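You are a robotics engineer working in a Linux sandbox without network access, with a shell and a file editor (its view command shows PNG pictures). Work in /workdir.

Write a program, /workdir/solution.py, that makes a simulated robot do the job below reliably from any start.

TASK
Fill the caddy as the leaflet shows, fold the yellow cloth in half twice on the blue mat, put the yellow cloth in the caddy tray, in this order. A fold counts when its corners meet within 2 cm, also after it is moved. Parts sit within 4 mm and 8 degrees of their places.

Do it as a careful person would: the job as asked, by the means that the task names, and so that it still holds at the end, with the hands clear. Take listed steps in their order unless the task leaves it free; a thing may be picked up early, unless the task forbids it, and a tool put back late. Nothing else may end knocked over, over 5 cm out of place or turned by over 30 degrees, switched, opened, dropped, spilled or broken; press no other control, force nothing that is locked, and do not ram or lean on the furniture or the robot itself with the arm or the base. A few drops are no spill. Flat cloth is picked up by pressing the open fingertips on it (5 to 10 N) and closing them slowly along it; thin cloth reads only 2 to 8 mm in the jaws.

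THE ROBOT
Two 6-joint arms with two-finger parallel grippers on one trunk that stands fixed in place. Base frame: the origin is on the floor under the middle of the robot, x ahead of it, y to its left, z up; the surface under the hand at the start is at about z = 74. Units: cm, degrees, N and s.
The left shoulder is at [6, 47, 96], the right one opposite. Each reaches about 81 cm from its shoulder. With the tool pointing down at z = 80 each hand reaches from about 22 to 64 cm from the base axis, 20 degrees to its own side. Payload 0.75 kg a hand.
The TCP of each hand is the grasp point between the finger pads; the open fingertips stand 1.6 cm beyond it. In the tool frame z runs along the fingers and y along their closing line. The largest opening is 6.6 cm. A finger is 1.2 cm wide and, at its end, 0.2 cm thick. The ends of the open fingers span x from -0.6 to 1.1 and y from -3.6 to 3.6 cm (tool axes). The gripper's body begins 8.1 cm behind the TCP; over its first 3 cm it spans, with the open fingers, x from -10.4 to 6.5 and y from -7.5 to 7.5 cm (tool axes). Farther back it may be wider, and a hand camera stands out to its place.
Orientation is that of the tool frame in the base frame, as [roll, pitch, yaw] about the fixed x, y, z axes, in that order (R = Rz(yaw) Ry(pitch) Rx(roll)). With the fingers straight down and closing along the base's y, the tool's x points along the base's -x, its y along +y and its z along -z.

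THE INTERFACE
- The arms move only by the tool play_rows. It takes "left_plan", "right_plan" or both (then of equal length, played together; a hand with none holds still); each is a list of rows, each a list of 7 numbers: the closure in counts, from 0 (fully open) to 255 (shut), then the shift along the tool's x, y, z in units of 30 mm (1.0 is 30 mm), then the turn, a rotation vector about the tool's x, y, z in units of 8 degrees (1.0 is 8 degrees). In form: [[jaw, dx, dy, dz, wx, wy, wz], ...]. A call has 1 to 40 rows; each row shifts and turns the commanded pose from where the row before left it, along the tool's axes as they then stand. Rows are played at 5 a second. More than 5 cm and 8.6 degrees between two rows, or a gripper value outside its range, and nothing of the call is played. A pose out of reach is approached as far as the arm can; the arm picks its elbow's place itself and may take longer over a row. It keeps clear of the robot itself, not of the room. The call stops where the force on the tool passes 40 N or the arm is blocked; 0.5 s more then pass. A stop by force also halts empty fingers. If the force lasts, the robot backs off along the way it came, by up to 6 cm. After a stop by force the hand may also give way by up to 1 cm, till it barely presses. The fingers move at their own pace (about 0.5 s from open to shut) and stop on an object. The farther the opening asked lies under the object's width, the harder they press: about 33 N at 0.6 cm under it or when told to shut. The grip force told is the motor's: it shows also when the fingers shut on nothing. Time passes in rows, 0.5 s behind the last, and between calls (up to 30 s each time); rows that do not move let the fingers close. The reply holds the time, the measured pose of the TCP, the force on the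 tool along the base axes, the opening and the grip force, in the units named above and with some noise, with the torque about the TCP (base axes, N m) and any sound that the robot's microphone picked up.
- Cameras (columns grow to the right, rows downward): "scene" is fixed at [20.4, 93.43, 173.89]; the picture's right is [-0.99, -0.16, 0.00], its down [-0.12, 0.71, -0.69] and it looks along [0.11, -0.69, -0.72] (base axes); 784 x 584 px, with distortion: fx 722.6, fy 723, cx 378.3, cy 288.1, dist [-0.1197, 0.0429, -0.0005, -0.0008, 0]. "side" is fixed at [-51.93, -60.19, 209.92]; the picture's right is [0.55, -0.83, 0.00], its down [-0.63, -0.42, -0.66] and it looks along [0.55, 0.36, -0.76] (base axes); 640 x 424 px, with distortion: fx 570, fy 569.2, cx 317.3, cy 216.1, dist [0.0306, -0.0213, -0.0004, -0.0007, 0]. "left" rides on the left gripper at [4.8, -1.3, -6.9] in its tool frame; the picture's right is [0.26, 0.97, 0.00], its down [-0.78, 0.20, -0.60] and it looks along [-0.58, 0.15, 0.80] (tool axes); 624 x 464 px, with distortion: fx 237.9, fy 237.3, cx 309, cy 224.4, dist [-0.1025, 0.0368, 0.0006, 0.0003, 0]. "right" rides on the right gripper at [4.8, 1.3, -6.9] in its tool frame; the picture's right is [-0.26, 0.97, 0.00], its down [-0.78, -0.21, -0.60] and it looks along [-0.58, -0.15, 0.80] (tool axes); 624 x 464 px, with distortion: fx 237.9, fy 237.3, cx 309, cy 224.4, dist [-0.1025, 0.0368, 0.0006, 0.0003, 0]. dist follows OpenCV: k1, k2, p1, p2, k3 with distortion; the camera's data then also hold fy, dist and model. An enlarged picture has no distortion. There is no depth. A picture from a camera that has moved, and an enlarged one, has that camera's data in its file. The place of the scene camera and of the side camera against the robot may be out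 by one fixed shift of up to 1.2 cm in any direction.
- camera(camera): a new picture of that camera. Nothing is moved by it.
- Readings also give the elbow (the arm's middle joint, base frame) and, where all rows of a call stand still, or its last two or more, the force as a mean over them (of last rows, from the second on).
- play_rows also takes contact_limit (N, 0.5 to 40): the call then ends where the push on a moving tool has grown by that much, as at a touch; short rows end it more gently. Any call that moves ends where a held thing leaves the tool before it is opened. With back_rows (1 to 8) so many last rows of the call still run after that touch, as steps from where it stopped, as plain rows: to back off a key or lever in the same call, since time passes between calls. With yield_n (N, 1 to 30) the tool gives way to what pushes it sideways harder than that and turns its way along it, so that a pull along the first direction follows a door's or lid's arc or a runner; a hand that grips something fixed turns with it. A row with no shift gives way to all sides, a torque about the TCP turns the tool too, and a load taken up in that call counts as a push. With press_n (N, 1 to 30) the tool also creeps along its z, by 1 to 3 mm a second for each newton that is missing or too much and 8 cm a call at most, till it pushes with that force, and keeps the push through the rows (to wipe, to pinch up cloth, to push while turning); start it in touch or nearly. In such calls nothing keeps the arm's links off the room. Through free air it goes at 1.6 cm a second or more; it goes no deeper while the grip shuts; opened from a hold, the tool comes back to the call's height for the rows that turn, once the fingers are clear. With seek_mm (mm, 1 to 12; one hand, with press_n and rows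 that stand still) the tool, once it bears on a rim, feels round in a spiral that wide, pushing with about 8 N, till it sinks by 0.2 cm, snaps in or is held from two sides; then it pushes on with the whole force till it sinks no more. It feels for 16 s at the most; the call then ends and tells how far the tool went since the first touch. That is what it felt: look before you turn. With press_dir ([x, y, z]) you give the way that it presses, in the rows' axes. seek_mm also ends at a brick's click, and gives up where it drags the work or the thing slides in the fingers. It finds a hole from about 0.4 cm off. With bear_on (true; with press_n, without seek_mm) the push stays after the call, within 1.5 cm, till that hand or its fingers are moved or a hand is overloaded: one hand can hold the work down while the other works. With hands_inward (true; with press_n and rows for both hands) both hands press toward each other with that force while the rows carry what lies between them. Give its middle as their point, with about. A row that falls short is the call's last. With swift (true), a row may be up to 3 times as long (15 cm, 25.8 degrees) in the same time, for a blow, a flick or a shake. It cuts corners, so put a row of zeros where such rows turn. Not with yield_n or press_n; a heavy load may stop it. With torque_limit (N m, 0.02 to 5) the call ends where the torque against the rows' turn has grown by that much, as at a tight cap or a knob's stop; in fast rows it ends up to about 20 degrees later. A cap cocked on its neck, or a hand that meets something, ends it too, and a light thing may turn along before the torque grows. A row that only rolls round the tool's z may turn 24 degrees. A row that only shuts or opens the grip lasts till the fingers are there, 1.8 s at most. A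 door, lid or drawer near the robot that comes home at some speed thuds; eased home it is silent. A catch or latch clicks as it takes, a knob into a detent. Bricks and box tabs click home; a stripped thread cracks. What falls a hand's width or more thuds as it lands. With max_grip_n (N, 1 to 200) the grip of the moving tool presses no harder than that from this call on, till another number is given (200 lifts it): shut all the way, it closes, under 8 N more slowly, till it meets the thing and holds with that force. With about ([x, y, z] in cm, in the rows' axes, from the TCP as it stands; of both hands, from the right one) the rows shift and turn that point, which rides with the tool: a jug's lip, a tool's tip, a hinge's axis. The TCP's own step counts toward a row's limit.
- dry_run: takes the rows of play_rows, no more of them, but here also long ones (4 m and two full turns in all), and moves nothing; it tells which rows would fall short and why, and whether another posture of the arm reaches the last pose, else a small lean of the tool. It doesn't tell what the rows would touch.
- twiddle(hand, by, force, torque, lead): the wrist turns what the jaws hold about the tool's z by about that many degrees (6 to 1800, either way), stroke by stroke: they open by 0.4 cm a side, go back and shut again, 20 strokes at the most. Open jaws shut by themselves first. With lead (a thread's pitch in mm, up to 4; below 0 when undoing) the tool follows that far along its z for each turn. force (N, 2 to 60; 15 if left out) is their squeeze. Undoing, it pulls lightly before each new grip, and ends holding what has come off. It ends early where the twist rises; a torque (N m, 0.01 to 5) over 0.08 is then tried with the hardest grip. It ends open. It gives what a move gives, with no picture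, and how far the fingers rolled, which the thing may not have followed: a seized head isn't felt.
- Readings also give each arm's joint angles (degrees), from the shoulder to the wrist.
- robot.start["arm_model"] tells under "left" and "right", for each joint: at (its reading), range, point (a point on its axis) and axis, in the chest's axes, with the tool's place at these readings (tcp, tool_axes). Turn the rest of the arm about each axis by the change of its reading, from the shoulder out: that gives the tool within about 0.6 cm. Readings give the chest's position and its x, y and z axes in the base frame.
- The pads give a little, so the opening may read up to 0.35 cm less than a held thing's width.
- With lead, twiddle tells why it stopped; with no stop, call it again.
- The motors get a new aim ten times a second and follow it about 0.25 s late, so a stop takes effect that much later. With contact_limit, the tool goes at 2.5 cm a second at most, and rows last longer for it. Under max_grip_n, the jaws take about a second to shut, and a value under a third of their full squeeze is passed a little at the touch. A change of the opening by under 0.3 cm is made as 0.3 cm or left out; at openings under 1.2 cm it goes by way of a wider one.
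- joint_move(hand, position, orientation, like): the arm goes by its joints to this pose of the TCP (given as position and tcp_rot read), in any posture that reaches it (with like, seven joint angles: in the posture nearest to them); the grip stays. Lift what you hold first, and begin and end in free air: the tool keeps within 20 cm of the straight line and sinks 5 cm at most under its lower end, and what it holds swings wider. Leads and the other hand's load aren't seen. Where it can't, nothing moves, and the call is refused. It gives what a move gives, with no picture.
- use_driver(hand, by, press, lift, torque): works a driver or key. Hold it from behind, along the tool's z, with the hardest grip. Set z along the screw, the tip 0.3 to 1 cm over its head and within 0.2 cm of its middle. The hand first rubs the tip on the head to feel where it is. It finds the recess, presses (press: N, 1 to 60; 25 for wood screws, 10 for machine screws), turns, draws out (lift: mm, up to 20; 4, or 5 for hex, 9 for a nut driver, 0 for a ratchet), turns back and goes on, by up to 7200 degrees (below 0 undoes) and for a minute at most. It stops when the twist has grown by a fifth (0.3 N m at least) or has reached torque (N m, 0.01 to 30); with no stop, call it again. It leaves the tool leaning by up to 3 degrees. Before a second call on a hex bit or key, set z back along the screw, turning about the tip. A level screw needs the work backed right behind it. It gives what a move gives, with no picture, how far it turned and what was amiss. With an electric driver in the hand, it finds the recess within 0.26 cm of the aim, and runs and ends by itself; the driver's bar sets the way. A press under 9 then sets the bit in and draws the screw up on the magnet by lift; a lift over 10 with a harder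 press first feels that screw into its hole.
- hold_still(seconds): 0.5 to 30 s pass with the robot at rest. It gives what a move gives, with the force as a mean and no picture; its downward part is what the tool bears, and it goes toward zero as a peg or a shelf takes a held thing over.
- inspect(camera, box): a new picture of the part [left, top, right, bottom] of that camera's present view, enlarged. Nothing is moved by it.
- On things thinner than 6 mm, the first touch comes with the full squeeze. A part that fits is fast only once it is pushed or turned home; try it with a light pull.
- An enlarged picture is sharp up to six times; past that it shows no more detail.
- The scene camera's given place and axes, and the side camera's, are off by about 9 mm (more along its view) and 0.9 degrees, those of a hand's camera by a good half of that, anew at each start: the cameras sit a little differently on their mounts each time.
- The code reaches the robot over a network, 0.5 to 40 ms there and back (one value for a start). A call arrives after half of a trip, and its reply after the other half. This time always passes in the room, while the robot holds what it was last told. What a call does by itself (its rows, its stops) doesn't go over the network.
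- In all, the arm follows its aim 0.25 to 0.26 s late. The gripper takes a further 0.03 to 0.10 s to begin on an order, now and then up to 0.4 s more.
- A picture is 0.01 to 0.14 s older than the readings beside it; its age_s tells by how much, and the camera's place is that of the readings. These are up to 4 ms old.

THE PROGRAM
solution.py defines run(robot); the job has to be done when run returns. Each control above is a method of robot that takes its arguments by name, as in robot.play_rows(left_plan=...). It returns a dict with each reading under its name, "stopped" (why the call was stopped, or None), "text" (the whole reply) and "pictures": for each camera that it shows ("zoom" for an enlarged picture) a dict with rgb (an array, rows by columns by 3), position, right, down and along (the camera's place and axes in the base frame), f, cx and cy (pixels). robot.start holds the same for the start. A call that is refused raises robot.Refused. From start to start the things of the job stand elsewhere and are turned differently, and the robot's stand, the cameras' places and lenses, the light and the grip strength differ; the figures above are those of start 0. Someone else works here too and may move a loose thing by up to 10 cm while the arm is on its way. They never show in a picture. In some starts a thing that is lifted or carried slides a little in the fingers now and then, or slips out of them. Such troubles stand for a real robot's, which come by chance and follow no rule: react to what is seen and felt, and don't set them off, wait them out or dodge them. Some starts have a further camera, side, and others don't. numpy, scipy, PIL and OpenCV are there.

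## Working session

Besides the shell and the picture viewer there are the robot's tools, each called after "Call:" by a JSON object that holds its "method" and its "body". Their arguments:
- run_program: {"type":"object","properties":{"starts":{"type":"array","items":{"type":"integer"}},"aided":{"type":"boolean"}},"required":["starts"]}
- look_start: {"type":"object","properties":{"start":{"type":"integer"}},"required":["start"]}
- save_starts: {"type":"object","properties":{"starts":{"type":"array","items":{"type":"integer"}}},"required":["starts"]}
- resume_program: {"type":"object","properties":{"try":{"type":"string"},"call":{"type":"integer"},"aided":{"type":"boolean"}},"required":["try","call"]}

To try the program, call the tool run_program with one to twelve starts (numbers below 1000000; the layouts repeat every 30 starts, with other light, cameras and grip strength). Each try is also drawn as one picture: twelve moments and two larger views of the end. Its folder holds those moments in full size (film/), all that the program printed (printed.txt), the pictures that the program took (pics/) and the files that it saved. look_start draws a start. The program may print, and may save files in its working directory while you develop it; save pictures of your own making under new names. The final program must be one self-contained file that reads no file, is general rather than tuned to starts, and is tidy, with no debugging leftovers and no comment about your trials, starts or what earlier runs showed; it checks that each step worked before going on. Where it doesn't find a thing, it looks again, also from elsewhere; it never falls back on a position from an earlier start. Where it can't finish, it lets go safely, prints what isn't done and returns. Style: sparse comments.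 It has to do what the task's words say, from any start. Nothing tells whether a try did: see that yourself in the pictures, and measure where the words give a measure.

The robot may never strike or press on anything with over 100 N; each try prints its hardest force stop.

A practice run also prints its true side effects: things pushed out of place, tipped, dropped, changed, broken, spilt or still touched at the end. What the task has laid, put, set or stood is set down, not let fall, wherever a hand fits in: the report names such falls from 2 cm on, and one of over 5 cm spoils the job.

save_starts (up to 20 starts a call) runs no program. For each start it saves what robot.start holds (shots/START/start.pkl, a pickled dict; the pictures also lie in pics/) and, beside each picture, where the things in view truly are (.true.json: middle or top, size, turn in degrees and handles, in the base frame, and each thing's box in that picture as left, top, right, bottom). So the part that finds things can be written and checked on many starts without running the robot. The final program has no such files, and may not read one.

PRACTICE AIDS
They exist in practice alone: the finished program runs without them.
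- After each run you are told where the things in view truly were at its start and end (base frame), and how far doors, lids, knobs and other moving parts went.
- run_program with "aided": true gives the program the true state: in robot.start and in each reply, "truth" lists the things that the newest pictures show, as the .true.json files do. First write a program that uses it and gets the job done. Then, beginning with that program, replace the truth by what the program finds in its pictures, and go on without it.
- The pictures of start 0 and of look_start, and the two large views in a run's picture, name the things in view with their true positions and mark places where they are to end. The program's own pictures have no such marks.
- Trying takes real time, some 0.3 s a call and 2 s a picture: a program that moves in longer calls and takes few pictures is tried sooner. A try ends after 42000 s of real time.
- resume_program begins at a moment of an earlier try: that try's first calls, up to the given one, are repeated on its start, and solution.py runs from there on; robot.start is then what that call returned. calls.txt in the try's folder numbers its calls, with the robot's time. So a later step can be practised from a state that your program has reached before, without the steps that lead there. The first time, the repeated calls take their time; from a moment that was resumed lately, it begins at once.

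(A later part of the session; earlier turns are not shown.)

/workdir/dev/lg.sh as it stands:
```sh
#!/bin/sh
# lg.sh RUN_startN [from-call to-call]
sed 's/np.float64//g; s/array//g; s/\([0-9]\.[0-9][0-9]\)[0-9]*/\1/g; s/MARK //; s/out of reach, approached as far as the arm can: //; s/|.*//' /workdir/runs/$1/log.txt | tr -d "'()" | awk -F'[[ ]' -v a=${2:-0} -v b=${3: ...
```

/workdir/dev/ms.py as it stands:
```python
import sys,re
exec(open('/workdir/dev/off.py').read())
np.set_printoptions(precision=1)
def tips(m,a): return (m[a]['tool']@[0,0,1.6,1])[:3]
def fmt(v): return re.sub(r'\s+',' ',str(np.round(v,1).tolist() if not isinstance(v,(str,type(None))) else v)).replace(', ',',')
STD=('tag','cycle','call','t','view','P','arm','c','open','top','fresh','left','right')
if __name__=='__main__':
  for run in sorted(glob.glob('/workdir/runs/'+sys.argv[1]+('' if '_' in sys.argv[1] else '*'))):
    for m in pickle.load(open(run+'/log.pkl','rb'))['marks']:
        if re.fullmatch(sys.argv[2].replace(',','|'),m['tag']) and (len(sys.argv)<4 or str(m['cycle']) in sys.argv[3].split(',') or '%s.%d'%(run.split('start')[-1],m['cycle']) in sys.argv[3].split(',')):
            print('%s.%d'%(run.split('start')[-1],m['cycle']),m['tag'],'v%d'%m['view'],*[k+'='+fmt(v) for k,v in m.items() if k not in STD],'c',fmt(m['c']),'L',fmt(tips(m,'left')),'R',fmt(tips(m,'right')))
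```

Call:
{"method": "run_program", "body": {"starts": [181,182,183,185,186,187,189,190,192,193,194,199], "aided": true}}

```text
start 181: the program ran to its end; ended at 1558 s after 897 calls; force stops 0; side effects: none; picture: runs/140_start181/film.png
truly, at the start (base frame, cm): air duster middle [43.4, -20.6, 79.9], turned -82.0 degrees; putty pot middle [45.1, -33.1, 76.8], turned -88.0 degrees; screen spray middle [52.8, -33.4, 79.3], turned 40.0 degrees; swab tube middle [39.1, -12.0, 78.0], turned -59.0 degrees; keyboard brush middle [43.0, -28.3, 77.8], turned 9.0 degrees; yellow cloth middle [47.4, 23.9, 76.2], its own corners [[37.0, 26.2, 75.0], [43.4, 20.9, 74.3], [56.2, 17.1, 74.4], [48.8, 34.7, 74.3]], 23% lying open; blue mat top [48.1, 17.8, 74.2], turned -76.0 degrees; caddy tray top [58.6, -15.7, 74.4], turned -76.0 degrees; caddy middle [61.5, -14.9, 75.5], turned -76.0 degrees
truly, at the end (base frame, cm): air duster middle [67.2, -7.0, 80.3], turned -77.0 degrees; putty pot middle [68.2, -12.4, 77.2], turned -122.0 degrees; screen spray middle [69.2, -17.1, 79.7], turned 29.0 degrees; swab tube middle [70.1, -21.2, 78.4], turned -35.0 degrees; keyboard brush middle [70.8, -25.0, 78.2], turned 51.0 degrees; yellow cloth middle [44.2, 7.4, 74.7], its own corners [[36.9, 5.9, 74.3], [38.1, 6.2, 76.4], [34.3, 4.2, 75.0], [35.5, 3.8, 74.3]], 27% lying open; blue mat top [48.1, 17.8, 74.2], turned -76.0 degrees; caddy tray top [55.7, -18.2, 74.4], turned -78.0 degrees; fan carton middle [34.5, 48.9, 75.2], turned -69.0 degrees; white spares box right front ear middle [27.8, 56.2, 74.1], turned to -0.0 degrees (shut 90.0, open 0.0); white spares box right side middle [37.3, 58.5, 74.1], turned to 0.0 degrees (shut 90.0,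 open 0.0); paste carton middle [46.0, 52.3, 75.1], turned 8.0 degrees; white spares box front wall middle [25.0, 68.1, 74.1], turned to -0.0 degrees (shut 90.0, open 0.0); white spares box wall top middle [22.6, 67.5, 74.1], turned to -0.0 degrees (shut 90.0, open 0.0); white spares box inner wall middle [20.2, 66.9, 74.1], turned to 0.0 degrees (shut 90.0, open 0.0); white spares box right back ear middle [46.5, 60.9, 74.1], turned to 0.0 degrees (shut 90.0, open 0.0)
truly, parts that move: white spares box right front ear turns from 90 (shut) to 0 (open) degrees: -0 at the start, -0 to -0 on the way, -0 at the end; white spares box right side turns from 90 (shut) to 0 (open) degrees: 0 at the start, 0 to 0 on the way, 0 at the end; white spares box right lid wing turns from 90 (shut) to 0 (open) degrees: 0 at the start, 0 to 0 on the way, 0 at the end; white spares box right back ear turns from 90 (shut) to 0 (open) degrees: 0 at the start, 0 to 0 on the way, 0 at the end; white spares box front wall turns from 90 (shut) to 0 (open) degrees: -0 at the start, -0 to -0 on the way, -0 at the end; white spares box wall top turns from 90 (shut) to 0 (open) degrees: -0 at the start, -0 to -0 on the way, -0 at the end; white spares box inner wall turns from 90 (shut) to 0 (open) degrees: 0 at the start, 0 to 0 on the way, 0 at the end; white spares box back wall turns from 90 (shut) to 0 (open) degrees: -0 at the start, -0 to -0 on the way, -0 at the end
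Starting over with the cloth: its corners do not meet.
Starting over with the cloth: its corners do not meet.
Not done: folding the cloth and putting it in the tray (time).
t 1557.6 4566

start 182: the program ran to its end; ended at 1257 s after 740 calls; force stops 0; side effects: none; picture: runs/140_start182/film.png
truly, at the start (base frame, cm): air duster middle [24.9, -6.6, 79.9], turned -151.0 degrees; putty pot middle [33.7, -29.9, 76.8], turned 14.0 degrees; screen spray middle [24.2, -28.8, 79.3], turned -54.0 degrees; swab tube middle [25.6, -13.4, 78.0], turned -177.0 degrees; keyboard brush middle [22.2, -20.0, 77.8], turned 65.0 degrees; yellow cloth middle [39.4, 22.4, 76.4], its own corners [[30.4, 20.7, 75.2], [36.0, 21.0, 74.3], [47.5, 15.2, 74.3], [33.4, 29.0, 74.3]], 21% lying open; blue mat top [41.6, 21.3, 74.2], turned -94.0 degrees; caddy tray top [40.9, -13.8, 74.4], turned -94.0 degrees; caddy middle [43.9, -14.0, 75.5], turned -94.0 degrees; leaflet middle [75.1, -5.2, 87.3], turned -83.0 degrees
truly, at the end (base frame, cm): air duster middle [54.8, -5.1, 79.2], turned 118.0 degrees; putty pot middle [55.7, -10.8, 77.2], turned 35.0 degrees; screen spray middle [55.4, -15.5, 79.7], turned -97.0 degrees; swab tube middle [54.9, -19.8, 78.4], turned -146.0 degrees; keyboard brush middle [54.7, -23.6, 78.2], turned -19.0 degrees; yellow cloth middle [35.3, 11.2, 74.6], its own corners [[26.1, 7.7, 74.3], [26.6, 7.5, 74.3], [26.8, 6.4, 75.5], [26.2, 8.1, 75.2]], 27% lying open; blue mat top [41.6, 21.3, 74.2], turned -94.0 degrees; caddy tray top [42.2, -12.6, 74.4], turned -95.0 degrees; fan carton middle [38.7, 55.1, 75.2], turned -87.0 degrees; white spares box right front ear middle [34.7, 64.2, 74.1], turned to -0.0 degrees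 (shut 90.0, open 0.0); paste carton middle [50.7, 54.7, 75.1], turned -10.0 degrees; white spares box right side middle [44.5, 63.4, 74.1], turned to 0.0 degrees (shut 90.0, open 0.0); blue staff t-shirt middle [35.5, -74.2, 76.4], its own corners (two of the hem, then the upper outer ends) [[33.9, -51.2, 74.2], [40.7, -69.1, 74.1], [42.3, -89.4, 74.1], [43.4, -59.1, 74.8]], the middle of its top edge [43.7, -88.6, 74.2], 25% lying open; white spares box right back ear middle [54.0, 62.7, 74.1], turned to 0.0 degrees (shut 90.0, open 0.0)
truly, parts that move: white spares box right front ear turns from 90 (shut) to 0 (open) degrees: -0 at the start, -0 to -0 on the way, -0 at the end; white spares box right side turns from 90 (shut) to 0 (open) degrees: 0 at the start, 0 to 0 on the way, 0 at the end; white spares box right lid wing turns from 90 (shut) to 0 (open) degrees: 0 at the start, 0 to 0 on the way, 0 at the end; white spares box right back ear turns from 90 (shut) to 0 (open) degrees: 0 at the start, 0 to 0 on the way, 0 at the end; white spares box inner wall turns from 90 (shut) to 0 (open) degrees: 0 at the start, 0 to 0 on the way, 0 at the end; white spares box wall top turns from 90 (shut) to 0 (open) degrees: -0 at the start, -0 to -0 on the way, -0 at the end; white spares box front wall turns from 90 (shut) to 0 (open) degrees: -0 at the start, -0 to -0 on the way, -0 at the end
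Starting over with the cloth: its corners do not meet.
Starting over with the cloth: its corners do not meet.
Not done: folding the cloth and putting it in the tray (time).
t 1257.1 3623

start 183: the program ran to its end; ended at 949 s after 562 calls; force stops 0; side effects: none; picture: runs/140_start183/film.png
truly, at the start (base frame, cm): air duster middle [35.4, -9.6, 79.9], turned -48.0 degrees; putty pot middle [40.9, -32.1, 76.8], turned 31.0 degrees; screen spray middle [34.1, -31.0, 79.3], turned 139.0 degrees; swab tube middle [34.9, -16.8, 78.0], turned 86.0 degrees; keyboard brush middle [39.1, -23.8, 77.8], turned 15.0 degrees; yellow cloth middle [51.5, 12.3, 76.4], its own corners [[41.8, 14.9, 74.8], [46.1, 10.9, 74.3], [57.7, 3.2, 74.4], [49.9, 22.2, 74.3]], 22% lying open; blue mat top [48.1, 19.7, 74.2], turned -87.0 degrees; caddy tray top [52.1, -15.1, 74.4], turned -87.0 degrees; caddy middle [55.1, -14.9, 75.5], turned -87.0 degrees
truly, at the end (base frame, cm): air duster middle [64.7, -7.9, 80.3], turned 12.0 degrees; putty pot middle [64.8, -13.4, 77.2], turned 25.0 degrees; screen spray middle [64.8, -18.1, 79.7], turned -168.0 degrees; swab tube middle [64.8, -22.5, 78.4], turned 102.0 degrees; keyboard brush middle [64.8, -26.3, 78.2], turned -83.0 degrees; yellow cloth middle [51.4, -16.7, 74.9], its own corners [[49.0, -7.0, 74.6], [49.0, -7.1, 74.8], [48.7, -7.5, 75.2], [48.3, -7.5, 74.5]], 25% lying open; blue mat top [48.1, 19.7, 74.2], turned -87.0 degrees; caddy tray top [51.3, -16.7, 74.4], turned -90.0 degrees; fan carton middle [40.6, 52.8, 75.2], turned -80.0 degrees; white spares box right front ear middle [35.4, 61.2, 74.1], turned to -0.0 degrees (shut 90.0, open 0.0); white spares box right side middle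 [45.2, 61.8, 74.1], turned to 0.0 degrees (shut 90.0, open 0.0); paste carton middle [52.5, 54.0, 75.1], turned -3.0 degrees; white spares box front wall middle [34.9, 73.5, 74.1], turned to -0.0 degrees (shut 90.0, open 0.0); white spares box right back ear middle [54.7, 62.4, 74.1], turned to 0.0 degrees (shut 90.0, open 0.0); white spares box middle [44.4, 74.1, 74.1], turned -87.0 degrees
truly, parts that move: white spares box right front ear turns from 90 (shut) to 0 (open) degrees: -0 at the start, -0 to -0 on the way, -0 at the end; white spares box right side turns from 90 (shut) to 0 (open) degrees: 0 at the start, 0 to 0 on the way, 0 at the end; white spares box right back ear turns from 90 (shut) to 0 (open) degrees: 0 at the start, 0 to 0 on the way, 0 at the end; white spares box right lid wing turns from 90 (shut) to 0 (open) degrees: 0 at the start, 0 to 0 on the way, 0 at the end; white spares box front wall turns from 90 (shut) to 0 (open) degrees: -0 at the start, -0 to -0 on the way, -0 at the end; white spares box back wall turns from 90 (shut) to 0 (open) degrees: -0 at the start, -0 to -0 on the way, -0 at the end; white spares box inner wall turns from 90 (shut) to 0 (open) degrees: 0 at the start, 0 to 0 on the way, 0 at the end; white spares box wall top turns from 90 (shut) to 0 (open) degrees: -0 at the start, -0 to -0 on the way, -0 at the end
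Done: the caddy is filled and the folded cloth lies in its tray.
t 949.0 2709

start 185: the program ran to its end; ended at 1763 s after 1019 calls; force stops 2, the hardest at 40 N; side effects: none; picture: runs/140_start185/film.png
truly, at the start (base frame, cm): air duster middle [41.9, -18.7, 79.9], turned 151.0 degrees; putty pot middle [44.8, -30.2, 76.8], turned 88.0 degrees; screen spray middle [46.7, -36.0, 79.3], turned 101.0 degrees; swab tube middle [39.9, -11.6, 78.0], turned -14.0 degrees; keyboard brush middle [43.5, -24.9, 77.8], turned 76.0 degrees; yellow cloth middle [49.1, 21.8, 76.3], its own corners [[38.6, 19.5, 74.9], [43.8, 17.8, 74.3], [56.6, 14.9, 74.3], [49.4, 35.7, 74.6]], 27% lying open; blue mat top [48.7, 17.0, 74.2], turned -78.0 degrees; caddy tray top [57.8, -16.9, 74.4], turned -78.0 degrees; caddy middle [60.7, -16.3, 75.5], turned -78.0 degrees
truly, at the end (base frame, cm): air duster middle [67.3, -6.9, 80.3], turned 81.0 degrees; putty pot middle [68.1, -12.3, 77.2], turned 143.0 degrees; screen spray middle [68.9, -16.9, 79.7], turned 124.0 degrees; swab tube middle [69.4, -21.3, 78.4], turned 7.0 degrees; keyboard brush middle [69.9, -25.0, 78.2], turned 121.0 degrees; yellow cloth middle [54.8, -18.3, 75.0], its own corners [[49.1, -10.2, 75.1], [49.9, -10.1, 74.5], [50.4, -9.7, 74.9], [49.4, -10.0, 74.7]], 26% lying open; blue mat top [48.7, 17.0, 74.2], turned -78.0 degrees; caddy tray top [55.3, -17.5, 74.4], turned -81.0 degrees; fan carton middle [36.5, 48.7, 75.2], turned -71.0 degrees; white spares box right front ear middle [30.2, 56.3, 74.1], turned to -0.0 degrees (shut 90.0, open 0.0); white spares box right side middle [39.8, 58.2, 74.1], turned to 0.0 degrees (shut 90.0, open 0.0); paste carton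 middle [48.2, 51.6, 75.1], turned 6.0 degrees; white spares box wall top middle [25.5, 67.8, 74.1], turned to -0.0 degrees (shut 90.0, open 0.0); white spares box inner wall middle [23.1, 67.3, 74.1], turned to 0.0 degrees (shut 90.0, open 0.0); white spares box front wall middle [27.9, 68.3, 74.1], turned to -0.0 degrees (shut 90.0, open 0.0); white spares box right back ear middle [49.1, 60.2, 74.1], turned to 0.0 degrees (shut 90.0, open 0.0)
truly, parts that move: white spares box right front ear turns from 90 (shut) to 0 (open) degrees: -0 at the start, -0 to -0 on the way, -0 at the end; white spares box right side turns from 90 (shut) to 0 (open) degrees: 0 at the start, 0 to 0 on the way, 0 at the end; white spares box right back ear turns from 90 (shut) to 0 (open) degrees: 0 at the start, 0 to 0 on the way, 0 at the end; white spares box right lid wing turns from 90 (shut) to 0 (open) degrees: 0 at the start, 0 to 0 on the way, 0 at the end; white spares box wall top turns from 90 (shut) to 0 (open) degrees: -0 at the start, -0 to -0 on the way, -0 at the end; white spares box front wall turns from 90 (shut) to 0 (open) degrees: -0 at the start, -0 to -0 on the way, -0 at the end; white spares box inner wall turns from 90 (shut) to 0 (open) degrees: 0 at the start, 0 to 0 on the way, 0 at the end; white spares box back wall turns from 90 (shut) to 0 (open) degrees: -0 at the start, -0 to -0 on the way, -0 at the end
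Starting over with the cloth: its corners do not meet.
Starting over with the cloth: the cloth does not hang open.
Done: the caddy is filled and the folded cloth lies in its tray.
t 1762.8 5372

start 186: the program ran to its end; ended at 459 s after 300 calls; force stops 0; side effects: none; picture: runs/140_start186/film.png
truly, at the start (base frame, cm): air duster middle [31.4, 1.4, 79.9], turned -31.0 degrees; putty pot middle [34.0, -15.3, 76.8], turned -171.0 degrees; screen spray middle [36.0, -21.6, 79.3], turned 27.0 degrees; swab tube middle [30.2, -9.0, 78.0], turned -1.0 degrees; keyboard brush middle [35.0, -4.8, 77.8], turned 59.0 degrees; yellow cloth middle [45.2, 31.4, 76.4], its own corners [[35.2, 30.7, 75.1], [40.5, 28.3, 74.3], [52.5, 22.4, 74.3], [43.4, 40.6, 74.3]], 22% lying open; blue mat top [39.3, 29.8, 74.2], turned -76.0 degrees; caddy tray top [50.0, -3.6, 74.4], turned -76.0 degrees; caddy middle [52.9, -2.9, 75.5], turned -76.0 degrees
truly, at the end (base frame, cm): air duster middle [60.7, 8.3, 80.3], turned -6.0 degrees; putty pot middle [50.0, -6.7, 77.2], turned -76.0 degrees; screen spray middle [36.0, -21.6, 79.3], turned 27.0 degrees; swab tube middle [30.2, -9.0, 78.0], turned -1.0 degrees; keyboard brush middle [35.0, -4.8, 77.8], turned 59.0 degrees; yellow cloth middle [45.2, 31.4, 76.4], its own corners [[35.2, 30.7, 75.1], [40.5, 28.3, 74.3], [52.5, 22.4, 74.3], [43.4, 40.6, 74.3]], 22% lying open; caddy tray top [49.9, -3.5, 74.4], turned -75.0 degrees; fan carton middle [25.7, 60.9, 75.2], turned -69.0 degrees; paste carton middle [37.2, 64.3, 75.1], turned 8.0 degrees; white spares box right side middle [28.5, 70.5, 74.1], turned to 0.0 degrees (shut 90.0, open 0.0); white spares box right front ear middle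 [19.0, 68.1, 74.1], turned to -0.0 degrees (shut 90.0, open 0.0); white spares box right back ear middle [37.7, 72.9, 74.1], turned to 0.0 degrees (shut 90.0, open 0.0)
truly, parts that move: white spares box right front ear turns from 90 (shut) to 0 (open) degrees: -0 at the start, -0 to -0 on the way, -0 at the end; white spares box right side turns from 90 (shut) to 0 (open) degrees: 0 at the start, 0 to 0 on the way, 0 at the end; white spares box right lid wing turns from 90 (shut) to 0 (open) degrees: 0 at the start, 0 to 0 on the way, 0 at the end; white spares box right back ear turns from 90 (shut) to 0 (open) degrees: 0 at the start, 0 to 0 on the way, 0 at the end; white spares box wall top turns from 90 (shut) to 0 (open) degrees: -0 at the start, -0 to -0 on the way, -0 at the end; white spares box inner wall turns from 90 (shut) to 0 (open) degrees: 0 at the start, 0 to 0 on the way, 0 at the end; white spares box front wall turns from 90 (shut) to 0 (open) degrees: -0 at the start, -0 to -0 on the way, -0 at the end; white spares box back wall turns from 90 (shut) to 0 (open) degrees: -0 at the start, -0 to -0 on the way, -0 at the end
Not done: filling the caddy; folding the cloth and putting it in the tray (the putty pot is not in its well).
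t 459.2 536

start 187: the program ran to its end; ended at 1110 s after 677 calls; force stops 0; side effects: none; picture: runs/140_start187/film.png
truly, at the start (base frame, cm): air duster middle [34.0, -14.0, 79.9], turned -58.0 degrees; putty pot middle [36.6, -29.4, 76.8], turned -135.0 degrees; screen spray middle [39.1, -37.9, 79.3], turned 152.0 degrees; swab tube middle [52.3, -32.7, 78.0], turned -28.0 degrees; keyboard brush middle [37.3, -21.6, 77.8], turned -156.0 degrees; yellow cloth middle [47.0, 25.1, 76.0], its own corners [[37.2, 23.9, 75.2], [43.2, 21.0, 74.3], [56.1, 19.1, 74.3], [46.5, 38.0, 74.4]], 23% lying open; blue mat top [42.7, 18.0, 74.2], turned -76.0 degrees; caddy tray top [52.8, -15.6, 74.4], turned -76.0 degrees; caddy middle [55.7, -14.9, 75.5], turned -76.0 degrees
truly, at the end (base frame, cm): air duster middle [63.1, -4.8, 80.3], turned -63.0 degrees; putty pot middle [64.1, -10.3, 77.2], turned -73.0 degrees; screen spray middle [65.2, -15.0, 79.7], turned -133.0 degrees; swab tube middle [66.1, -19.1, 78.4], turned 34.0 degrees; keyboard brush middle [67.0, -22.8, 78.2], turned -101.0 degrees; yellow cloth middle [52.1, -16.7, 75.2], its own corners [[48.0, -8.2, 74.6], [47.3, -7.7, 74.7], [47.3, -7.9, 75.0], [47.1, -8.8, 74.5]], 25% lying open; blue mat top [42.7, 18.0, 74.2], turned -76.0 degrees; caddy tray top [51.8, -16.2, 74.4], turned -78.0 degrees; fan carton middle [29.5, 49.3, 75.2], turned -69.0 degrees; paste carton middle [41.1, 52.5, 75.1], turned 8.0 degrees; white spares box front wall middle [20.3, 68.6, 74.1], turned to -0.0 degrees (shut 90.0, open 0.0); white spares box inner wall middle [15.5, 67.5, 74.1], turned to 0.0 degrees (shut 90.0, open 0.0); white spares box back wall middle [38.9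, 73.1, 74.1], turned to -0.0 degrees (shut 90.0, open 0.0)
truly, parts that move: white spares box right front ear turns from 90 (shut) to 0 (open) degrees: -0 at the start, -0 to -0 on the way, -0 at the end; white spares box right side turns from 90 (shut) to 0 (open) degrees: 0 at the start, 0 to 0 on the way, 0 at the end; white spares box front wall turns from 90 (shut) to 0 (open) degrees: -0 at the start, -0 to -0 on the way, -0 at the end; white spares box inner wall turns from 90 (shut) to 0 (open) degrees: 0 at the start, 0 to 0 on the way, 0 at the end; white spares box back wall turns from 90 (shut) to 0 (open) degrees: -0 at the start, -0 to -0 on the way, -0 at the end; white spares box right lid wing turns from 90 (shut) to 0 (open) degrees: 0 at the start, 0 to 0 on the way, 0 at the end; white spares box right back ear turns from 90 (shut) to 0 (open) degrees: 0 at the start, 0 to 0 on the way, 0 at the end; white spares box wall top turns from 90 (shut) to 0 (open) degrees: -0 at the start, -0 to -0 on the way, -0 at the end
Starting over with the cloth: the cloth does not hang open.
Done: the caddy is filled and the folded cloth lies in its tray.
t 1110.2 3159

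start 189: the program ran to its end; ended at 1473 s after 841 calls; force stops 1, the hardest at 55 N; side effects: none; picture: runs/140_start189/film.png
truly, at the start (base frame, cm): air duster middle [24.9, -11.7, 79.9], turned -30.0 degrees; putty pot middle [37.7, -28.2, 76.8], turned -150.0 degrees; screen spray middle [25.3, -19.0, 79.3], turned 174.0 degrees; swab tube middle [27.1, -1.4, 78.0], turned 94.0 degrees; keyboard brush middle [20.4, -18.9, 77.8], turned 150.0 degrees; yellow cloth middle [53.4, 17.8, 76.1], its own corners [[43.5, 21.0, 75.0], [48.2, 17.5, 74.3], [55.8, 6.9, 74.3], [60.3, 29.4, 74.3]], 29% lying open; blue mat top [46.0, 22.9, 74.2], turned -98.0 degrees; caddy tray top [43.0, -12.0, 74.4], turned -98.0 degrees; caddy middle [46.0, -12.5, 75.5], turned -98.0 degrees
truly, at the end (base frame, cm): air duster middle [56.9, -6.0, 80.3], turned 54.0 degrees; putty pot middle [56.0, -11.3, 77.2], turned -120.0 degrees; screen spray middle [55.4, -16.1, 79.7], turned -141.0 degrees; swab tube middle [54.8, -20.3, 78.4], turned 105.0 degrees; keyboard brush middle [54.1, -24.0, 78.2], turned 23.0 degrees; yellow cloth middle [35.2, 13.4, 74.6], its own corners [[26.9, 6.5, 74.3], [27.3, 9.6, 74.5], [28.4, 7.6, 74.8], [28.3, 6.1, 75.5]], 29% lying open; blue mat top [46.0, 22.9, 74.2], turned -98.0 degrees; caddy tray top [42.3, -12.4, 74.4], turned -99.0 degrees; fan carton middle [45.3, 56.8, 75.2], turned -91.0 degrees; blue staff t-shirt middle [33.6, -72.0, 76.4], its own corners (two of the hem, then the upper outer ends) [[33.6, -49.0, 74.2], [39.2, -67.3, 74.1], [39.5, -87.7, 74.1], [42.5, -57.4, 74.8]], the middle of its top edge [40.9, -86.9, 74.2], 25% lying open; white spares box right front ear middle [41.9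, 66.1, 74.1], turned to -0.0 degrees (shut 90.0, open 0.0); paste carton middle [57.2, 55.6, 75.1], turned -14.0 degrees; white spares box right side middle [51.6, 64.7, 74.1], turned to 0.0 degrees (shut 90.0, open 0.0)
truly, parts that move: white spares box right front ear turns from 90 (shut) to 0 (open) degrees: -0 at the start, -0 to -0 on the way, -0 at the end; white spares box right side turns from 90 (shut) to 0 (open) degrees: 0 at the start, 0 to 0 on the way, 0 at the end; white spares box inner wall turns from 90 (shut) to 0 (open) degrees: 0 at the start, 0 to 0 on the way, 0 at the end; white spares box wall top turns from 90 (shut) to 0 (open) degrees: -0 at the start, -0 to -0 on the way, -0 at the end; white spares box front wall turns from 90 (shut) to 0 (open) degrees: -0 at the start, -0 to -0 on the way, -0 at the end; white spares box right back ear turns from 90 (shut) to 0 (open) degrees: 0 at the start, 0 to 0 on the way, 0 at the end; white spares box right lid wing turns from 90 (shut) to 0 (open) degrees: 0 at the start, 0 to 0 on the way, 0 at the end
Starting over with the cloth: its corners do not meet.
Starting over with the cloth: the second fold is not even.
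Not done: folding the cloth and putting it in the tray (time).
t 1472.7 4528

start 190: the program ran to its end; ended at 1247 s after 700 calls; force stops 0; side effects: none; picture: runs/140_start190/film.png
truly, at the start (base frame, cm): air duster middle [32.0, -1.0, 79.9], turned 91.0 degrees; putty pot middle [30.3, -7.3, 76.8], turned 85.0 degrees; screen spray middle [40.0, -17.0, 79.3], turned 101.0 degrees; swab tube middle [28.5, 12.6, 78.0], turned -93.0 degrees; keyboard brush middle [30.7, -14.5, 77.8], turned -66.0 degrees; yellow cloth middle [52.1, 38.7, 76.1], its own corners [[42.6, 37.7, 75.1], [47.2, 35.4, 74.3], [62.0, 35.4, 74.4], [53.4, 51.5, 74.3]], 23% lying open; blue mat top [48.2, 34.4, 74.2], turned -94.0 degrees; caddy tray top [47.9, -0.7, 74.4], turned -94.0 degrees; caddy middle [50.9, -0.9, 75.5], turned -94.0 degrees
truly, at the end (base frame, cm): air duster middle [59.1, 2.4, 80.3], turned 116.0 degrees; putty pot middle [58.9, -2.9, 77.2], turned 92.0 degrees; screen spray middle [58.7, -7.7, 79.7], turned 130.0 degrees; swab tube middle [58.5, -12.0, 78.4], turned -117.0 degrees; keyboard brush middle [58.3, -15.9, 78.2], turned -42.0 degrees; yellow cloth middle [37.1, 24.7, 75.0], its own corners [[43.9, 41.8, 74.3], [28.4, 29.0, 74.3], [37.9, 19.4, 74.3], [26.5, 21.4, 76.1]], 43% lying open; blue mat top [48.2, 34.4, 74.2], turned -94.0 degrees; caddy tray top [45.2, -5.6, 74.4], turned -92.0 degrees; blue staff t-shirt middle [43.3, -61.2, 76.4], its own corners (two of the hem, then the upper outer ends) [[41.4, -38.2, 74.2], [48.4, -56.0, 74.1], [50.3, -76.3, 74.1], [51.0, -46.0, 74.8]], the middle of its top edge [51.7, -75.4, 74.2], 25% lying open; fan carton middle [44.8, 68.2, 75.2], turned -87.0 degrees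; white spares box right front ear middle [40.7, 77.1, 74.1], turned to -0.0 degrees (shut 90.0, open 0.0)
truly, parts that move: white spares box right front ear turns from 90 (shut) to 0 (open) degrees: -0 at the start, -0 to -0 on the way, -0 at the end; white spares box right side turns from 90 (shut) to 0 (open) degrees: 0 at the start, 0 to 0 on the way, 0 at the end; white spares box right lid wing turns from 90 (shut) to 0 (open) degrees: 0 at the start, 0 to 0 on the way, 0 at the end; white spares box right back ear turns from 90 (shut) to 0 (open) degrees: 0 at the start, 0 to 0 on the way, 0 at the end; white spares box inner wall turns from 90 (shut) to 0 (open) degrees: 0 at the start, 0 to 0 on the way, 0 at the end; white spares box wall top turns from 90 (shut) to 0 (open) degrees: -0 at the start, -0 to -0 on the way, -0 at the end; white spares box front wall turns from 90 (shut) to 0 (open) degrees: -0 at the start, -0 to -0 on the way, -0 at the end
Starting over with the cloth: its corners do not meet.
Starting over with the cloth: the right hand does not get hold of a corner.
Not done: folding the cloth and putting it in the tray (time).
t 1246.6 3695

start 192: the program ran to its end; ended at 1635 s after 924 calls; force stops 0; side effects: none; picture: runs/140_start192/film.png
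truly, at the start (base frame, cm): air duster middle [40.7, -8.3, 79.9], turned -96.0 degrees; putty pot middle [39.6, -19.7, 76.8], turned -145.0 degrees; screen spray middle [46.5, -19.8, 79.3], turned -94.0 degrees; swab tube middle [37.3, -2.0, 78.0], turned -70.0 degrees; keyboard brush middle [49.3, -29.1, 77.8], turned 115.0 degrees; yellow cloth middle [55.2, 19.9, 76.4], its own corners [[45.2, 19.6, 75.2], [50.9, 16.2, 74.3], [63.8, 16.0, 74.4], [54.2, 28.5, 74.3]], 22% lying open; blue mat top [48.9, 23.2, 74.2], turned -77.0 degrees; caddy tray top [58.9, -10.4, 74.4], turned -77.0 degrees
truly, at the end (base frame, cm): air duster middle [65.5, -2.9, 80.3], turned -93.0 degrees; putty pot middle [66.4, -8.2, 77.2], turned -118.0 degrees; screen spray middle [67.2, -13.0, 79.7], turned -85.0 degrees; swab tube middle [67.9, -17.2, 78.4], turned -36.0 degrees; keyboard brush middle [68.4, -21.0, 78.2], turned -107.0 degrees; yellow cloth middle [43.1, 11.1, 74.7], its own corners [[35.1, 7.2, 75.6], [35.6, 4.6, 74.6], [34.3, 5.9, 75.0], [36.4, 5.1, 75.1]], 28% lying open; blue mat top [48.9, 23.2, 74.2], turned -77.0 degrees; caddy tray top [53.6, -13.7, 74.4], turned -80.0 degrees; fan carton middle [35.9, 54.5, 75.2], turned -70.0 degrees; white spares box right front ear middle [29.4, 61.9, 74.1], turned to -0.0 degrees (shut 90.0, open 0.0); white spares box right side middle [38.9, 64.2, 74.1], turned to 0.0 degrees (shut 90.0, open 0.0); paste carton middle [47.5, 57.8, 75.1], turned 7.0 degrees; white spares box inner wall middle [22.0, 72.8, 74.1], turned to 0.0 degrees (shut 90.0, open 0.0); white spares box wall top middle [24.3, 73.4, 74.1], turned to -0.0 degrees (shut 90.0, open 0.0); white spares box front wall middle [26.8, 74.0, 74.1], turned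 to -0.0 degrees (shut 90.0, open 0.0); white spares box right back ear middle [48.2, 66.4, 74.1], turned to 0.0 degrees (shut 90.0, open 0.0)
truly, parts that move: white spares box right side turns from 90 (shut) to 0 (open) degrees: 0 at the start, 0 to 0 on the way, 0 at the end; white spares box right back ear turns from 90 (shut) to 0 (open) degrees: 0 at the start, 0 to 0 on the way, 0 at the end; white spares box right lid wing turns from 90 (shut) to 0 (open) degrees: 0 at the start, 0 to 0 on the way, 0 at the end; white spares box inner wall turns from 90 (shut) to 0 (open) degrees: 0 at the start, 0 to 0 on the way, 0 at the end; white spares box front wall turns from 90 (shut) to 0 (open) degrees: -0 at the start, -0 to -0 on the way, -0 at the end; white spares box back wall turns from 90 (shut) to 0 (open) degrees: -0 at the start, -0 to -0 on the way, -0 at the end; white spares box right front ear turns from 90 (shut) to 0 (open) degrees: -0 at the start, -0 to -0 on the way, -0 at the end; white spares box wall top turns from 90 (shut) to 0 (open) degrees: -0 at the start, -0 to -0 on the way, -0 at the end
Starting over with the cloth: the second fold is not even.
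Starting over with the cloth: its corners do not meet.
Not done: folding the cloth and putting it in the tray (time).
t 1635.0 5123

start 193: the program ran to its end; ended at 863 s after 508 calls; force stops 0; side effects: none; picture: runs/140_start193/film.png
truly, at the start (base frame, cm): air duster middle [31.7, -14.7, 79.9], turned -84.0 degrees; putty pot middle [32.6, -30.9, 76.8], turned -88.0 degrees; screen spray middle [40.3, -36.9, 79.3], turned -111.0 degrees; swab tube middle [24.0, -6.6, 78.0], turned 34.0 degrees; keyboard brush middle [33.7, -25.5, 77.8], turned -45.0 degrees; yellow cloth middle [41.1, 19.3, 76.0], its own corners [[30.6, 17.9, 75.0], [35.1, 17.9, 74.3], [48.8, 14.7, 74.3], [41.2, 24.6, 76.3]], 27% lying open; blue mat top [40.6, 14.6, 74.2], turned -80.0 degrees; caddy tray top [48.5, -19.5, 74.4], turned -80.0 degrees; caddy middle [51.4, -19.0, 75.5], turned -80.0 degrees
truly, at the end (base frame, cm): air duster middle [60.4, -10.2, 80.3], turned -103.0 degrees; putty pot middle [61.0, -15.6, 77.2], turned -65.0 degrees; screen spray middle [61.7, -20.4, 79.7], turned -62.0 degrees; swab tube middle [62.2, -24.7, 78.4], turned -52.0 degrees; keyboard brush middle [62.6, -28.5, 78.2], turned 5.0 degrees; yellow cloth middle [47.8, -21.3, 74.9], its own corners [[43.2, -12.5, 74.5], [43.6, -12.9, 75.5], [43.8, -12.1, 75.1], [43.5, -12.4, 74.6]], 26% lying open; blue mat top [40.6, 14.6, 74.2], turned -80.0 degrees; caddy tray top [48.2, -20.5, 74.4], turned -83.0 degrees; fan carton middle [29.6, 46.7, 75.2], turned -73.0 degrees; paste carton middle [41.4, 49.2, 75.1], turned 4.0 degrees; white spares box right side middle [33.2, 56.2, 74.1], turned to 0.0 degrees (shut 90.0, open 0.0); white spares box right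 front ear middle [23.6, 54.6, 74.1], turned to -0.0 degrees (shut 90.0, open 0.0); white spares box right back ear middle [42.6, 57.8, 74.1], turned to 0.0 degrees (shut 90.0, open 0.0); white spares box front wall middle [21.7, 66.7, 74.1], turned to -0.0 degrees (shut 90.0, open 0.0); white spares box middle [31.2, 68.3, 74.1], turned -80.0 degrees; white spares box back wall middle [40.6, 69.9, 74.1], turned to -0.0 degrees (shut 90.0, open 0.0)
truly, parts that move: white spares box right front ear turns from 90 (shut) to 0 (open) degrees: -0 at the start, -0 to -0 on the way, -0 at the end; white spares box right side turns from 90 (shut) to 0 (open) degrees: 0 at the start, 0 to 0 on the way, 0 at the end; white spares box right lid wing turns from 90 (shut) to 0 (open) degrees: 0 at the start, 0 to 0 on the way, 0 at the end; white spares box right back ear turns from 90 (shut) to 0 (open) degrees: 0 at the start, 0 to 0 on the way, 0 at the end; white spares box front wall turns from 90 (shut) to 0 (open) degrees: -0 at the start, -0 to -0 on the way, -0 at the end; white spares box back wall turns from 90 (shut) to 0 (open) degrees: -0 at the start, -0 to -0 on the way, -0 at the end; white spares box wall top turns from 90 (shut) to 0 (open) degrees: -0 at the start, -0 to -0 on the way, -0 at the end
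Done: the caddy is filled and the folded cloth lies in its tray.
t 863.5 2535

start 194: the program ran to its end; ended at 1193 s after 685 calls; force stops 0; side effects: none; picture: runs/140_start194/film.png
truly, at the start (base frame, cm): air duster middle [30.4, -9.6, 79.9], turned -81.0 degrees; putty pot middle [26.7, -3.1, 76.8], turned -28.0 degrees; screen spray middle [29.3, -28.3, 79.3], turned -131.0 degrees; swab tube middle [27.0, -22.2, 78.0], turned -55.0 degrees; keyboard brush middle [32.9, -21.9, 77.8], turned 143.0 degrees; yellow cloth middle [37.7, 17.7, 76.0], its own corners [[26.6, 17.3, 74.7], [31.1, 14.5, 74.3], [45.2, 9.0, 74.4], [41.8, 31.8, 74.4]], 32% lying open; blue mat top [38.1, 21.5, 74.2], turned -79.0 degrees; caddy tray top [46.7, -12.5, 74.4], turned -79.0 degrees; caddy middle [49.6, -12.0, 75.5], turned -79.0 degrees
truly, at the end (base frame, cm): air duster middle [57.0, -3.4, 80.3], turned -78.0 degrees; putty pot middle [57.8, -8.7, 77.2], turned -69.0 degrees; screen spray middle [58.6, -13.4, 79.7], turned -143.0 degrees; swab tube middle [59.2, -17.8, 78.4], turned -25.0 degrees; keyboard brush middle [59.9, -21.5, 78.2], turned -166.0 degrees; yellow cloth middle [37.6, 16.4, 75.0], its own corners [[38.3, 34.0, 74.6], [24.6, 19.1, 74.5], [37.9, 12.1, 74.8], [26.9, 7.3, 75.5]], 48% lying open; blue mat top [38.1, 21.5, 74.2], turned -79.0 degrees; caddy tray top [45.1, -14.1, 74.4], turned -81.0 degrees; fan carton middle [26.4, 53.3, 75.2], turned -72.0 degrees; paste carton middle [38.1, 56.1, 75.1], turned 5.0 degrees; white spares box right side middle [29.8, 62.8, 74.1], turned to 0.0 degrees (shut 90.0, open 0.0); white spares box right front ear middle [20.2, 61.0, 74.1], turned to -0.0 degrees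 (shut 90.0, open 0.0); white spares box right back ear middle [39.1, 64.6, 74.1], turned to 0.0 degrees (shut 90.0, open 0.0); white spares box right lid wing middle [48.1, 67.4, 74.1], turned to 0.0 degrees (shut 90.0, open 0.0); white spares box middle [27.4, 74.9, 74.1], turned -79.0 degrees; white spares box front wall middle [18.0, 73.1, 74.1], turned to -0.0 degrees (shut 90.0, open 0.0)
truly, parts that move: white spares box right front ear turns from 90 (shut) to 0 (open) degrees: -0 at the start, -0 to -0 on the way, -0 at the end; white spares box right side turns from 90 (shut) to 0 (open) degrees: 0 at the start, 0 to 0 on the way, 0 at the end; white spares box right lid wing turns from 90 (shut) to 0 (open) degrees: 0 at the start, 0 to 0 on the way, 0 at the end; white spares box right back ear turns from 90 (shut) to 0 (open) degrees: 0 at the start, 0 to 0 on the way, 0 at the end; white spares box front wall turns from 90 (shut) to 0 (open) degrees: -0 at the start, -0 to -0 on the way, -0 at the end; white spares box wall top turns from 90 (shut) to 0 (open) degrees: -0 at the start, -0 to -0 on the way, -0 at the end; white spares box inner wall turns from 90 (shut) to 0 (open) degrees: 0 at the start, 0 to 0 on the way, 0 at the end
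Starting over with the cloth: its corners do not meet.
Starting over with the cloth: the right hand does not get hold of a corner.
Not done: folding the cloth and putting it in the tray (time).
t 1192.7 3942

start 199: the program ran to its end; ended at 1015 s after 593 calls; force stops 0; side effects: none; picture: runs/140_start199/film.png
truly, at the start (base frame, cm): air duster middle [46.7, -25.0, 79.9], turned 103.0 degrees; putty pot middle [41.8, -10.4, 76.8], turned 51.0 degrees; screen spray middle [43.7, -31.7, 79.3], turned 7.0 degrees; swab tube middle [35.2, -10.0, 78.0], turned 130.0 degrees; keyboard brush middle [57.4, -30.9, 77.8], turned -156.0 degrees; yellow cloth middle [56.0, 23.4, 76.4], its own corners [[46.8, 25.6, 75.9], [49.8, 22.4, 74.5], [61.0, 13.8, 74.3], [55.2, 33.3, 74.3]], 23% lying open; blue mat top [49.1, 19.9, 74.2], turned -77.0 degrees; caddy tray top [58.8, -13.8, 74.4], turned -77.0 degrees; caddy middle [61.7, -13.1, 75.5], turned -77.0 degrees
truly, at the end (base frame, cm): air duster middle [69.0, -3.0, 80.3], turned -176.0 degrees; putty pot middle [70.1, -8.4, 77.2], turned -31.0 degrees; screen spray middle [71.0, -13.2, 79.7], turned 31.0 degrees; swab tube middle [71.8, -17.4, 78.4], turned 155.0 degrees; keyboard brush middle [72.5, -21.1, 78.2], turned -64.0 degrees; yellow cloth middle [57.4, -14.5, 74.9], its own corners [[52.6, -5.8, 74.8], [52.5, -5.6, 74.6], [52.4, -5.8, 74.5], [52.3, -6.7, 75.3]], 25% lying open; blue mat top [49.1, 19.9, 74.2], turned -77.0 degrees; caddy tray top [57.5, -14.2, 74.4], turned -79.0 degrees; fan carton middle [36.4, 51.4, 75.2], turned -70.0 degrees; white spares box right front ear middle [30.0, 58.9, 74.1], turned to -0.0 degrees (shut 90.0, open 0.0); white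 spares box right side middle [39.5, 61.0, 74.1], turned to 0.0 degrees (shut 90.0, open 0.0); paste carton middle [48.0, 54.5, 75.1], turned 7.0 degrees; white spares box wall top middle [25.0, 70.3, 74.1], turned to -0.0 degrees (shut 90.0, open 0.0); white spares box inner wall middle [22.6, 69.8, 74.1], turned to 0.0 degrees (shut 90.0, open 0.0); white spares box front wall middle [27.4, 70.9, 74.1], turned to -0.0 degrees (shut 90.0, open 0.0); white spares box right back ear middle [48.8, 63.1, 74.1], turned to 0.0 degrees (shut 90.0, open 0.0)
truly, parts that move: white spares box right front ear turns from 90 (shut) to 0 (open) degrees: -0 at the start, -0 to -0 on the way, -0 at the end; white spares box right side turns from 90 (shut) to 0 (open) degrees: 0 at the start, 0 to 0 on the way, 0 at the end; white spares box right lid wing turns from 90 (shut) to 0 (open) degrees: 0 at the start, 0 to 0 on the way, 0 at the end; white spares box right back ear turns from 90 (shut) to 0 (open) degrees: 0 at the start, 0 to 0 on the way, 0 at the end; white spares box wall top turns from 90 (shut) to 0 (open) degrees: -0 at the start, -0 to -0 on the way, -0 at the end; white spares box front wall turns from 90 (shut) to 0 (open) degrees: -0 at the start, -0 to -0 on the way, -0 at the end; white spares box inner wall turns from 90 (shut) to 0 (open) degrees: 0 at the start, 0 to 0 on the way, 0 at the end; white spares box back wall turns from 90 (shut) to 0 (open) degrees: -0 at the start, -0 to -0 on the way, -0 at the end
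Done: the caddy is filled and the folded cloth lies in its tray.
t 1014.9 2469
```

```bash
cd /workdir; python3 dev/cc.py 140
```

```text
181.1 ccprr 96/1.3 L(1.0 1.1) S(0.9 0.8) Q1.4 Q1.3 T2.5 !its corners do not meet
181.2 cccccprrr 96/1.3 L(1.0 0.9) S(3.3 3.5) Q4.5 !its corners do not meet !time
182.1 ccprr 98/0.8 L(0.6 1.3) S(1.2 1.7) Q1.6 !its corners do not meet
182.2 ccprr 98/0.8 L(1.2 0.8) S(1.5 0.8) Q1.9 !its corners do not meet !time
183.1 ccprrr 97/0.9 L(0.8 1.2) S(1.3 0.6) Q1.6 Q1.7 T0.9
185.1 ccprr 98/0.8 L(1.1 0.8) S(2.5 0.5) Q2.9 !its corners do not meet
185.2 cccccccc !cloth does not hang open
185.3 ccprrr 96/0.8 L(1.1 1.1) S(1.4 2.3) Q0.9 Q0.9 T1.4
186.0  !putty pot is not in its well
187.1 cccccccc !cloth does not hang open
187.2 ccprr 98/0.5 L(0.9 0.5) S(1.6 0.6) Q2.0 Q1.9 T1.1
189.1 cccccccprr 98/0.9 L(1.6 1.2) S(2.8 1.3) Q2.0 !its corners do not meet
189.2 ccprr 97/1.1 L(0.3 1.2) S(1.1 1.9) Q3.8 !second fold is not even !time
190.1 cccxcprr 100/0.6 L(0.7 1.7) S(0.5 1.7) Q2.3 !its corners do not meet
190.2 ccpr !hand does not get hold of a corner !time
192.1 ccprr 98/1.8r 97/0.7 L(3.4 1.7) S(3.7 1.7) Q19.0 !second fold is not even
192.2 cccccccprrr 99/0.7 L(2.3 1.7) S(2.1 2.4) Q2.8 !its corners do not meet !time
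193.1 ccprr 98/0.6 L(0.2 1.1) S(0.7 0.7) Q1.6 Q1.6 T1.1
194.1 ccprr 99/0.6 L(1.3 0.9) S(2.9 2.9) Q2.7 !its corners do not meet
194.2 cccxcprr !hand does not get hold of a corner !time
199.1 ccprr 97/0.8 L(0.3 0.7) S(0.9 1.4) Q0.9 Q0.9 T1.2 T1.3
```

```bash
cd /workdir; W=200 dev/lg.sh 140_start186 | grep -E "identify|plan|trouble|wall|STOP" | head -24; W=200 dev/lg.sh 140_start182 | grep -E "identify|plan|trouble|wall|STOP" | head -12
```

```text
[50 87 161] identify 6.59 6.59 {item: air duster, kind: S, place: [31.39,  1.24, 74.  ,  0.  ,  0.  ,  1.  ], true: [31.4,  1.4, 79.9,  0. ]}
[50 87 161] plan 6.59 6.59 {item: air duster, hand: left, tilt: 24, room: 0.77, steepest: 60}
[79 134 210] identify 4.90 6.59 {item: air duster, kind: W, place: [60.59,  7.85, 74.4 ,  0.  ,  0.  ,  1.  ], true: [60.7,  8.3, 80.3,  0. ]}
[85 143 219] identify 4.90 6.59 {item: putty pot, kind: S, place: [ 33.73, -15.58,  74.  ,   0.  ,   0.  ,   1.  ], true: [ 34. , -15.3,  76.8,   0. ]}
[85 143 219] plan 4.90 6.59 {item: putty pot, hand: right, tilt: 0, room: 0.80, steepest: 68}
[102 172 248] identify 4.90 6.59 {item: putty pot, kind: S, place: [48.59, -7.51, 74.4 ,  0.  ,  0.  ,  1.  ], true: [48.7, -7.1, 77.2,  0. ]}
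[102 172 248] plan 4.90 6.59 {item: putty pot, hand: right, tilt: 0, room: 0.89, steepest: 68}
[120 198 273] identify 4.90 6.59 {item: putty pot, kind: S, place: [48.82, -7.81, 74.4 ,  0.  ,  0.  ,  1.  ], true: [48.9, -7.4, 77.2,  0. ]}
[120 198 273] plan 4.90 6.59 {item: putty pot, hand: right, tilt: 0, room: 0.89, steepest: 68}
[141 227 301] identify 4.90 6.55 {item: putty pot, kind: S, place: [49.85, -7.42, 74.4 ,  0.  ,  0.  ,  1.  ], true: [50. , -7. , 77.2,  0. ]}
[141 227 301] plan 4.90 6.55 {item: putty pot, hand: right, tilt: 4, room: 0.87, steepest: 68}
[159 253 329] identify 4.90 6.59 {item: putty pot, kind: S, place: [48.99, -7.63, 74.4 ,  0.  ,  0.  ,  1.  ], true: [49.1, -7.2, 77.2,  0. ]}
[159 253 329] plan 4.90 6.59 {item: putty pot, hand: right, tilt: 0, room: 0.89, steepest: 68}
[177 279 355] identify 4.90 6.59 {item: putty pot, kind: S, place: [48.86, -7.64, 74.4 ,  0.  ,  0.  ,  1.  ], true: [49. , -7.2, 77.2,  0. ]}
[177 279 355] plan 4.90 6.59 {item: putty pot, hand: right, tilt: 0, room: 0.89, steepest: 68}
[194 304 381] identify 4.90 6.59 {item: putty pot, kind: S, place: [48.97, -7.43, 74.4 ,  0.  ,  0.  ,  1.  ], true: [49.1, -7.1, 77.2,  0. ]}
[194 304 381] plan 4.90 6.59 {item: putty pot, hand: right, tilt: 4, room: 0.87, steepest: 68}
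[211 329 407] identify 4.90 6.59 {item: putty pot, kind: S, place: [48.92, -7.49, 74.4 ,  0.  ,  0.  ,  1.  ], true: [49. , -7.1, 77.2,  0. ]}
[211 329 407] plan 4.90 6.59 {item: putty pot, hand: right, tilt: 4, room: 0.87, steepest: 68}
[229 356 434] identify 4.90 6.59 {item: putty pot, kind: S, place: [49.34, -7.57, 74.4 ,  0.  ,  0.  ,  1.  ], true: [49.4, -7.2, 77.2,  0. ]}
[229 356 434] plan 4.90 6.59 {item: putty pot, hand: right, tilt: 4, room: 0.87, steepest: 68}
[246 381 459] identify 4.90 6.55 {item: putty pot, kind: S, place: [48.7 , -7.52, 74.4 ,  0.  ,  0.  ,  1.  ], true: [48.8, -7.1, 77.2,  0. ]}
[246 381 460] plan 4.90 6.55 {item: putty pot, hand: right, tilt: 0, room: 0.89, steepest: 68}
[263 406 484] identify 4.90 6.59 {item: putty pot, kind: S, place: [49.1 , -7.09, 74.4 ,  0.  ,  0.  ,  1.  ], true: [49.2, -6.7, 77.2,  0. ]}
[50 86 153] identify 6.60 6.60 {item: air duster, kind: S, place: [25.97, -6.61, 74.  ,  0.  ,  0.  ,  1.  ], true: [24.9, -6.6, 79.9,  0. ]}
[50 86 153] plan 6.60 6.60 {item: air duster, hand: right, tilt: 16, room: 0.79, steepest: 60}
[95 140 218] identify 6.60 6.58 {item: air duster, kind: ?, place: [0., 0., 0., 0., 0., 0.], true: [53.5, -6.7, 81.5, 29. ]}
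[101 150 227] identify 6.60 6.58 {item: air duster, kind: S, place: [53.69, -7.66, 74.4 ,  0.  ,  0.  ,  1.  ], true: [53.5, -6.7, 81.5, 29. ]}
[101 150 227] plan 6.60 6.58 {item: air duster, hand: right, tilt: 20, room: 0.79, steepest: 60}
[130 186 267] identify 6.60 6.60 {item: air duster, kind: W, place: [57.33, -4.27, 74.4 ,  0.  ,  0.  ,  1.  ], true: [55.3, -5.1, 79.2, 90. ]}
[136 194 276] identify 6.60 6.60 {item: putty pot, kind: S, place: [ 34.83, -30.03,  74.  ,   0.  ,   0.  ,   1.  ], true: [ 33.7, -29.9,  76.8,   0. ]}
[136 194 276] plan 6.60 6.60 {item: putty pot, hand: right, tilt: 16, room: 0.78, steepest: 60}
[163 230 321] identify 6.60 6.58 {item: putty pot, kind: W, place: [56.77, -9.95, 74.4 ,  0.  ,  0.  ,  1.  ], true: [ 55.6, -10.1,  77.2,   0. ]}
[169 239 330] identify 6.60 6.58 {item: screen spray, kind: S, place: [ 25.35, -28.79,  74.  ,   0.  ,   0.  ,   1.  ], true: [ 24.2, -28.8,  79.3,   0. ]}
[169 239 330] plan 6.60 6.58 {item: screen spray, hand: right, tilt: 8, room: 0.80, steepest: 60}
[199 278 378] identify 6.60 6.60 {item: screen spray, kind: W, place: [ 56.22, -14.97,  74.4 ,   0.  ,   0.  ,   1.  ], true: [ 55.2, -15. ,  79.7,   0. ]}
```

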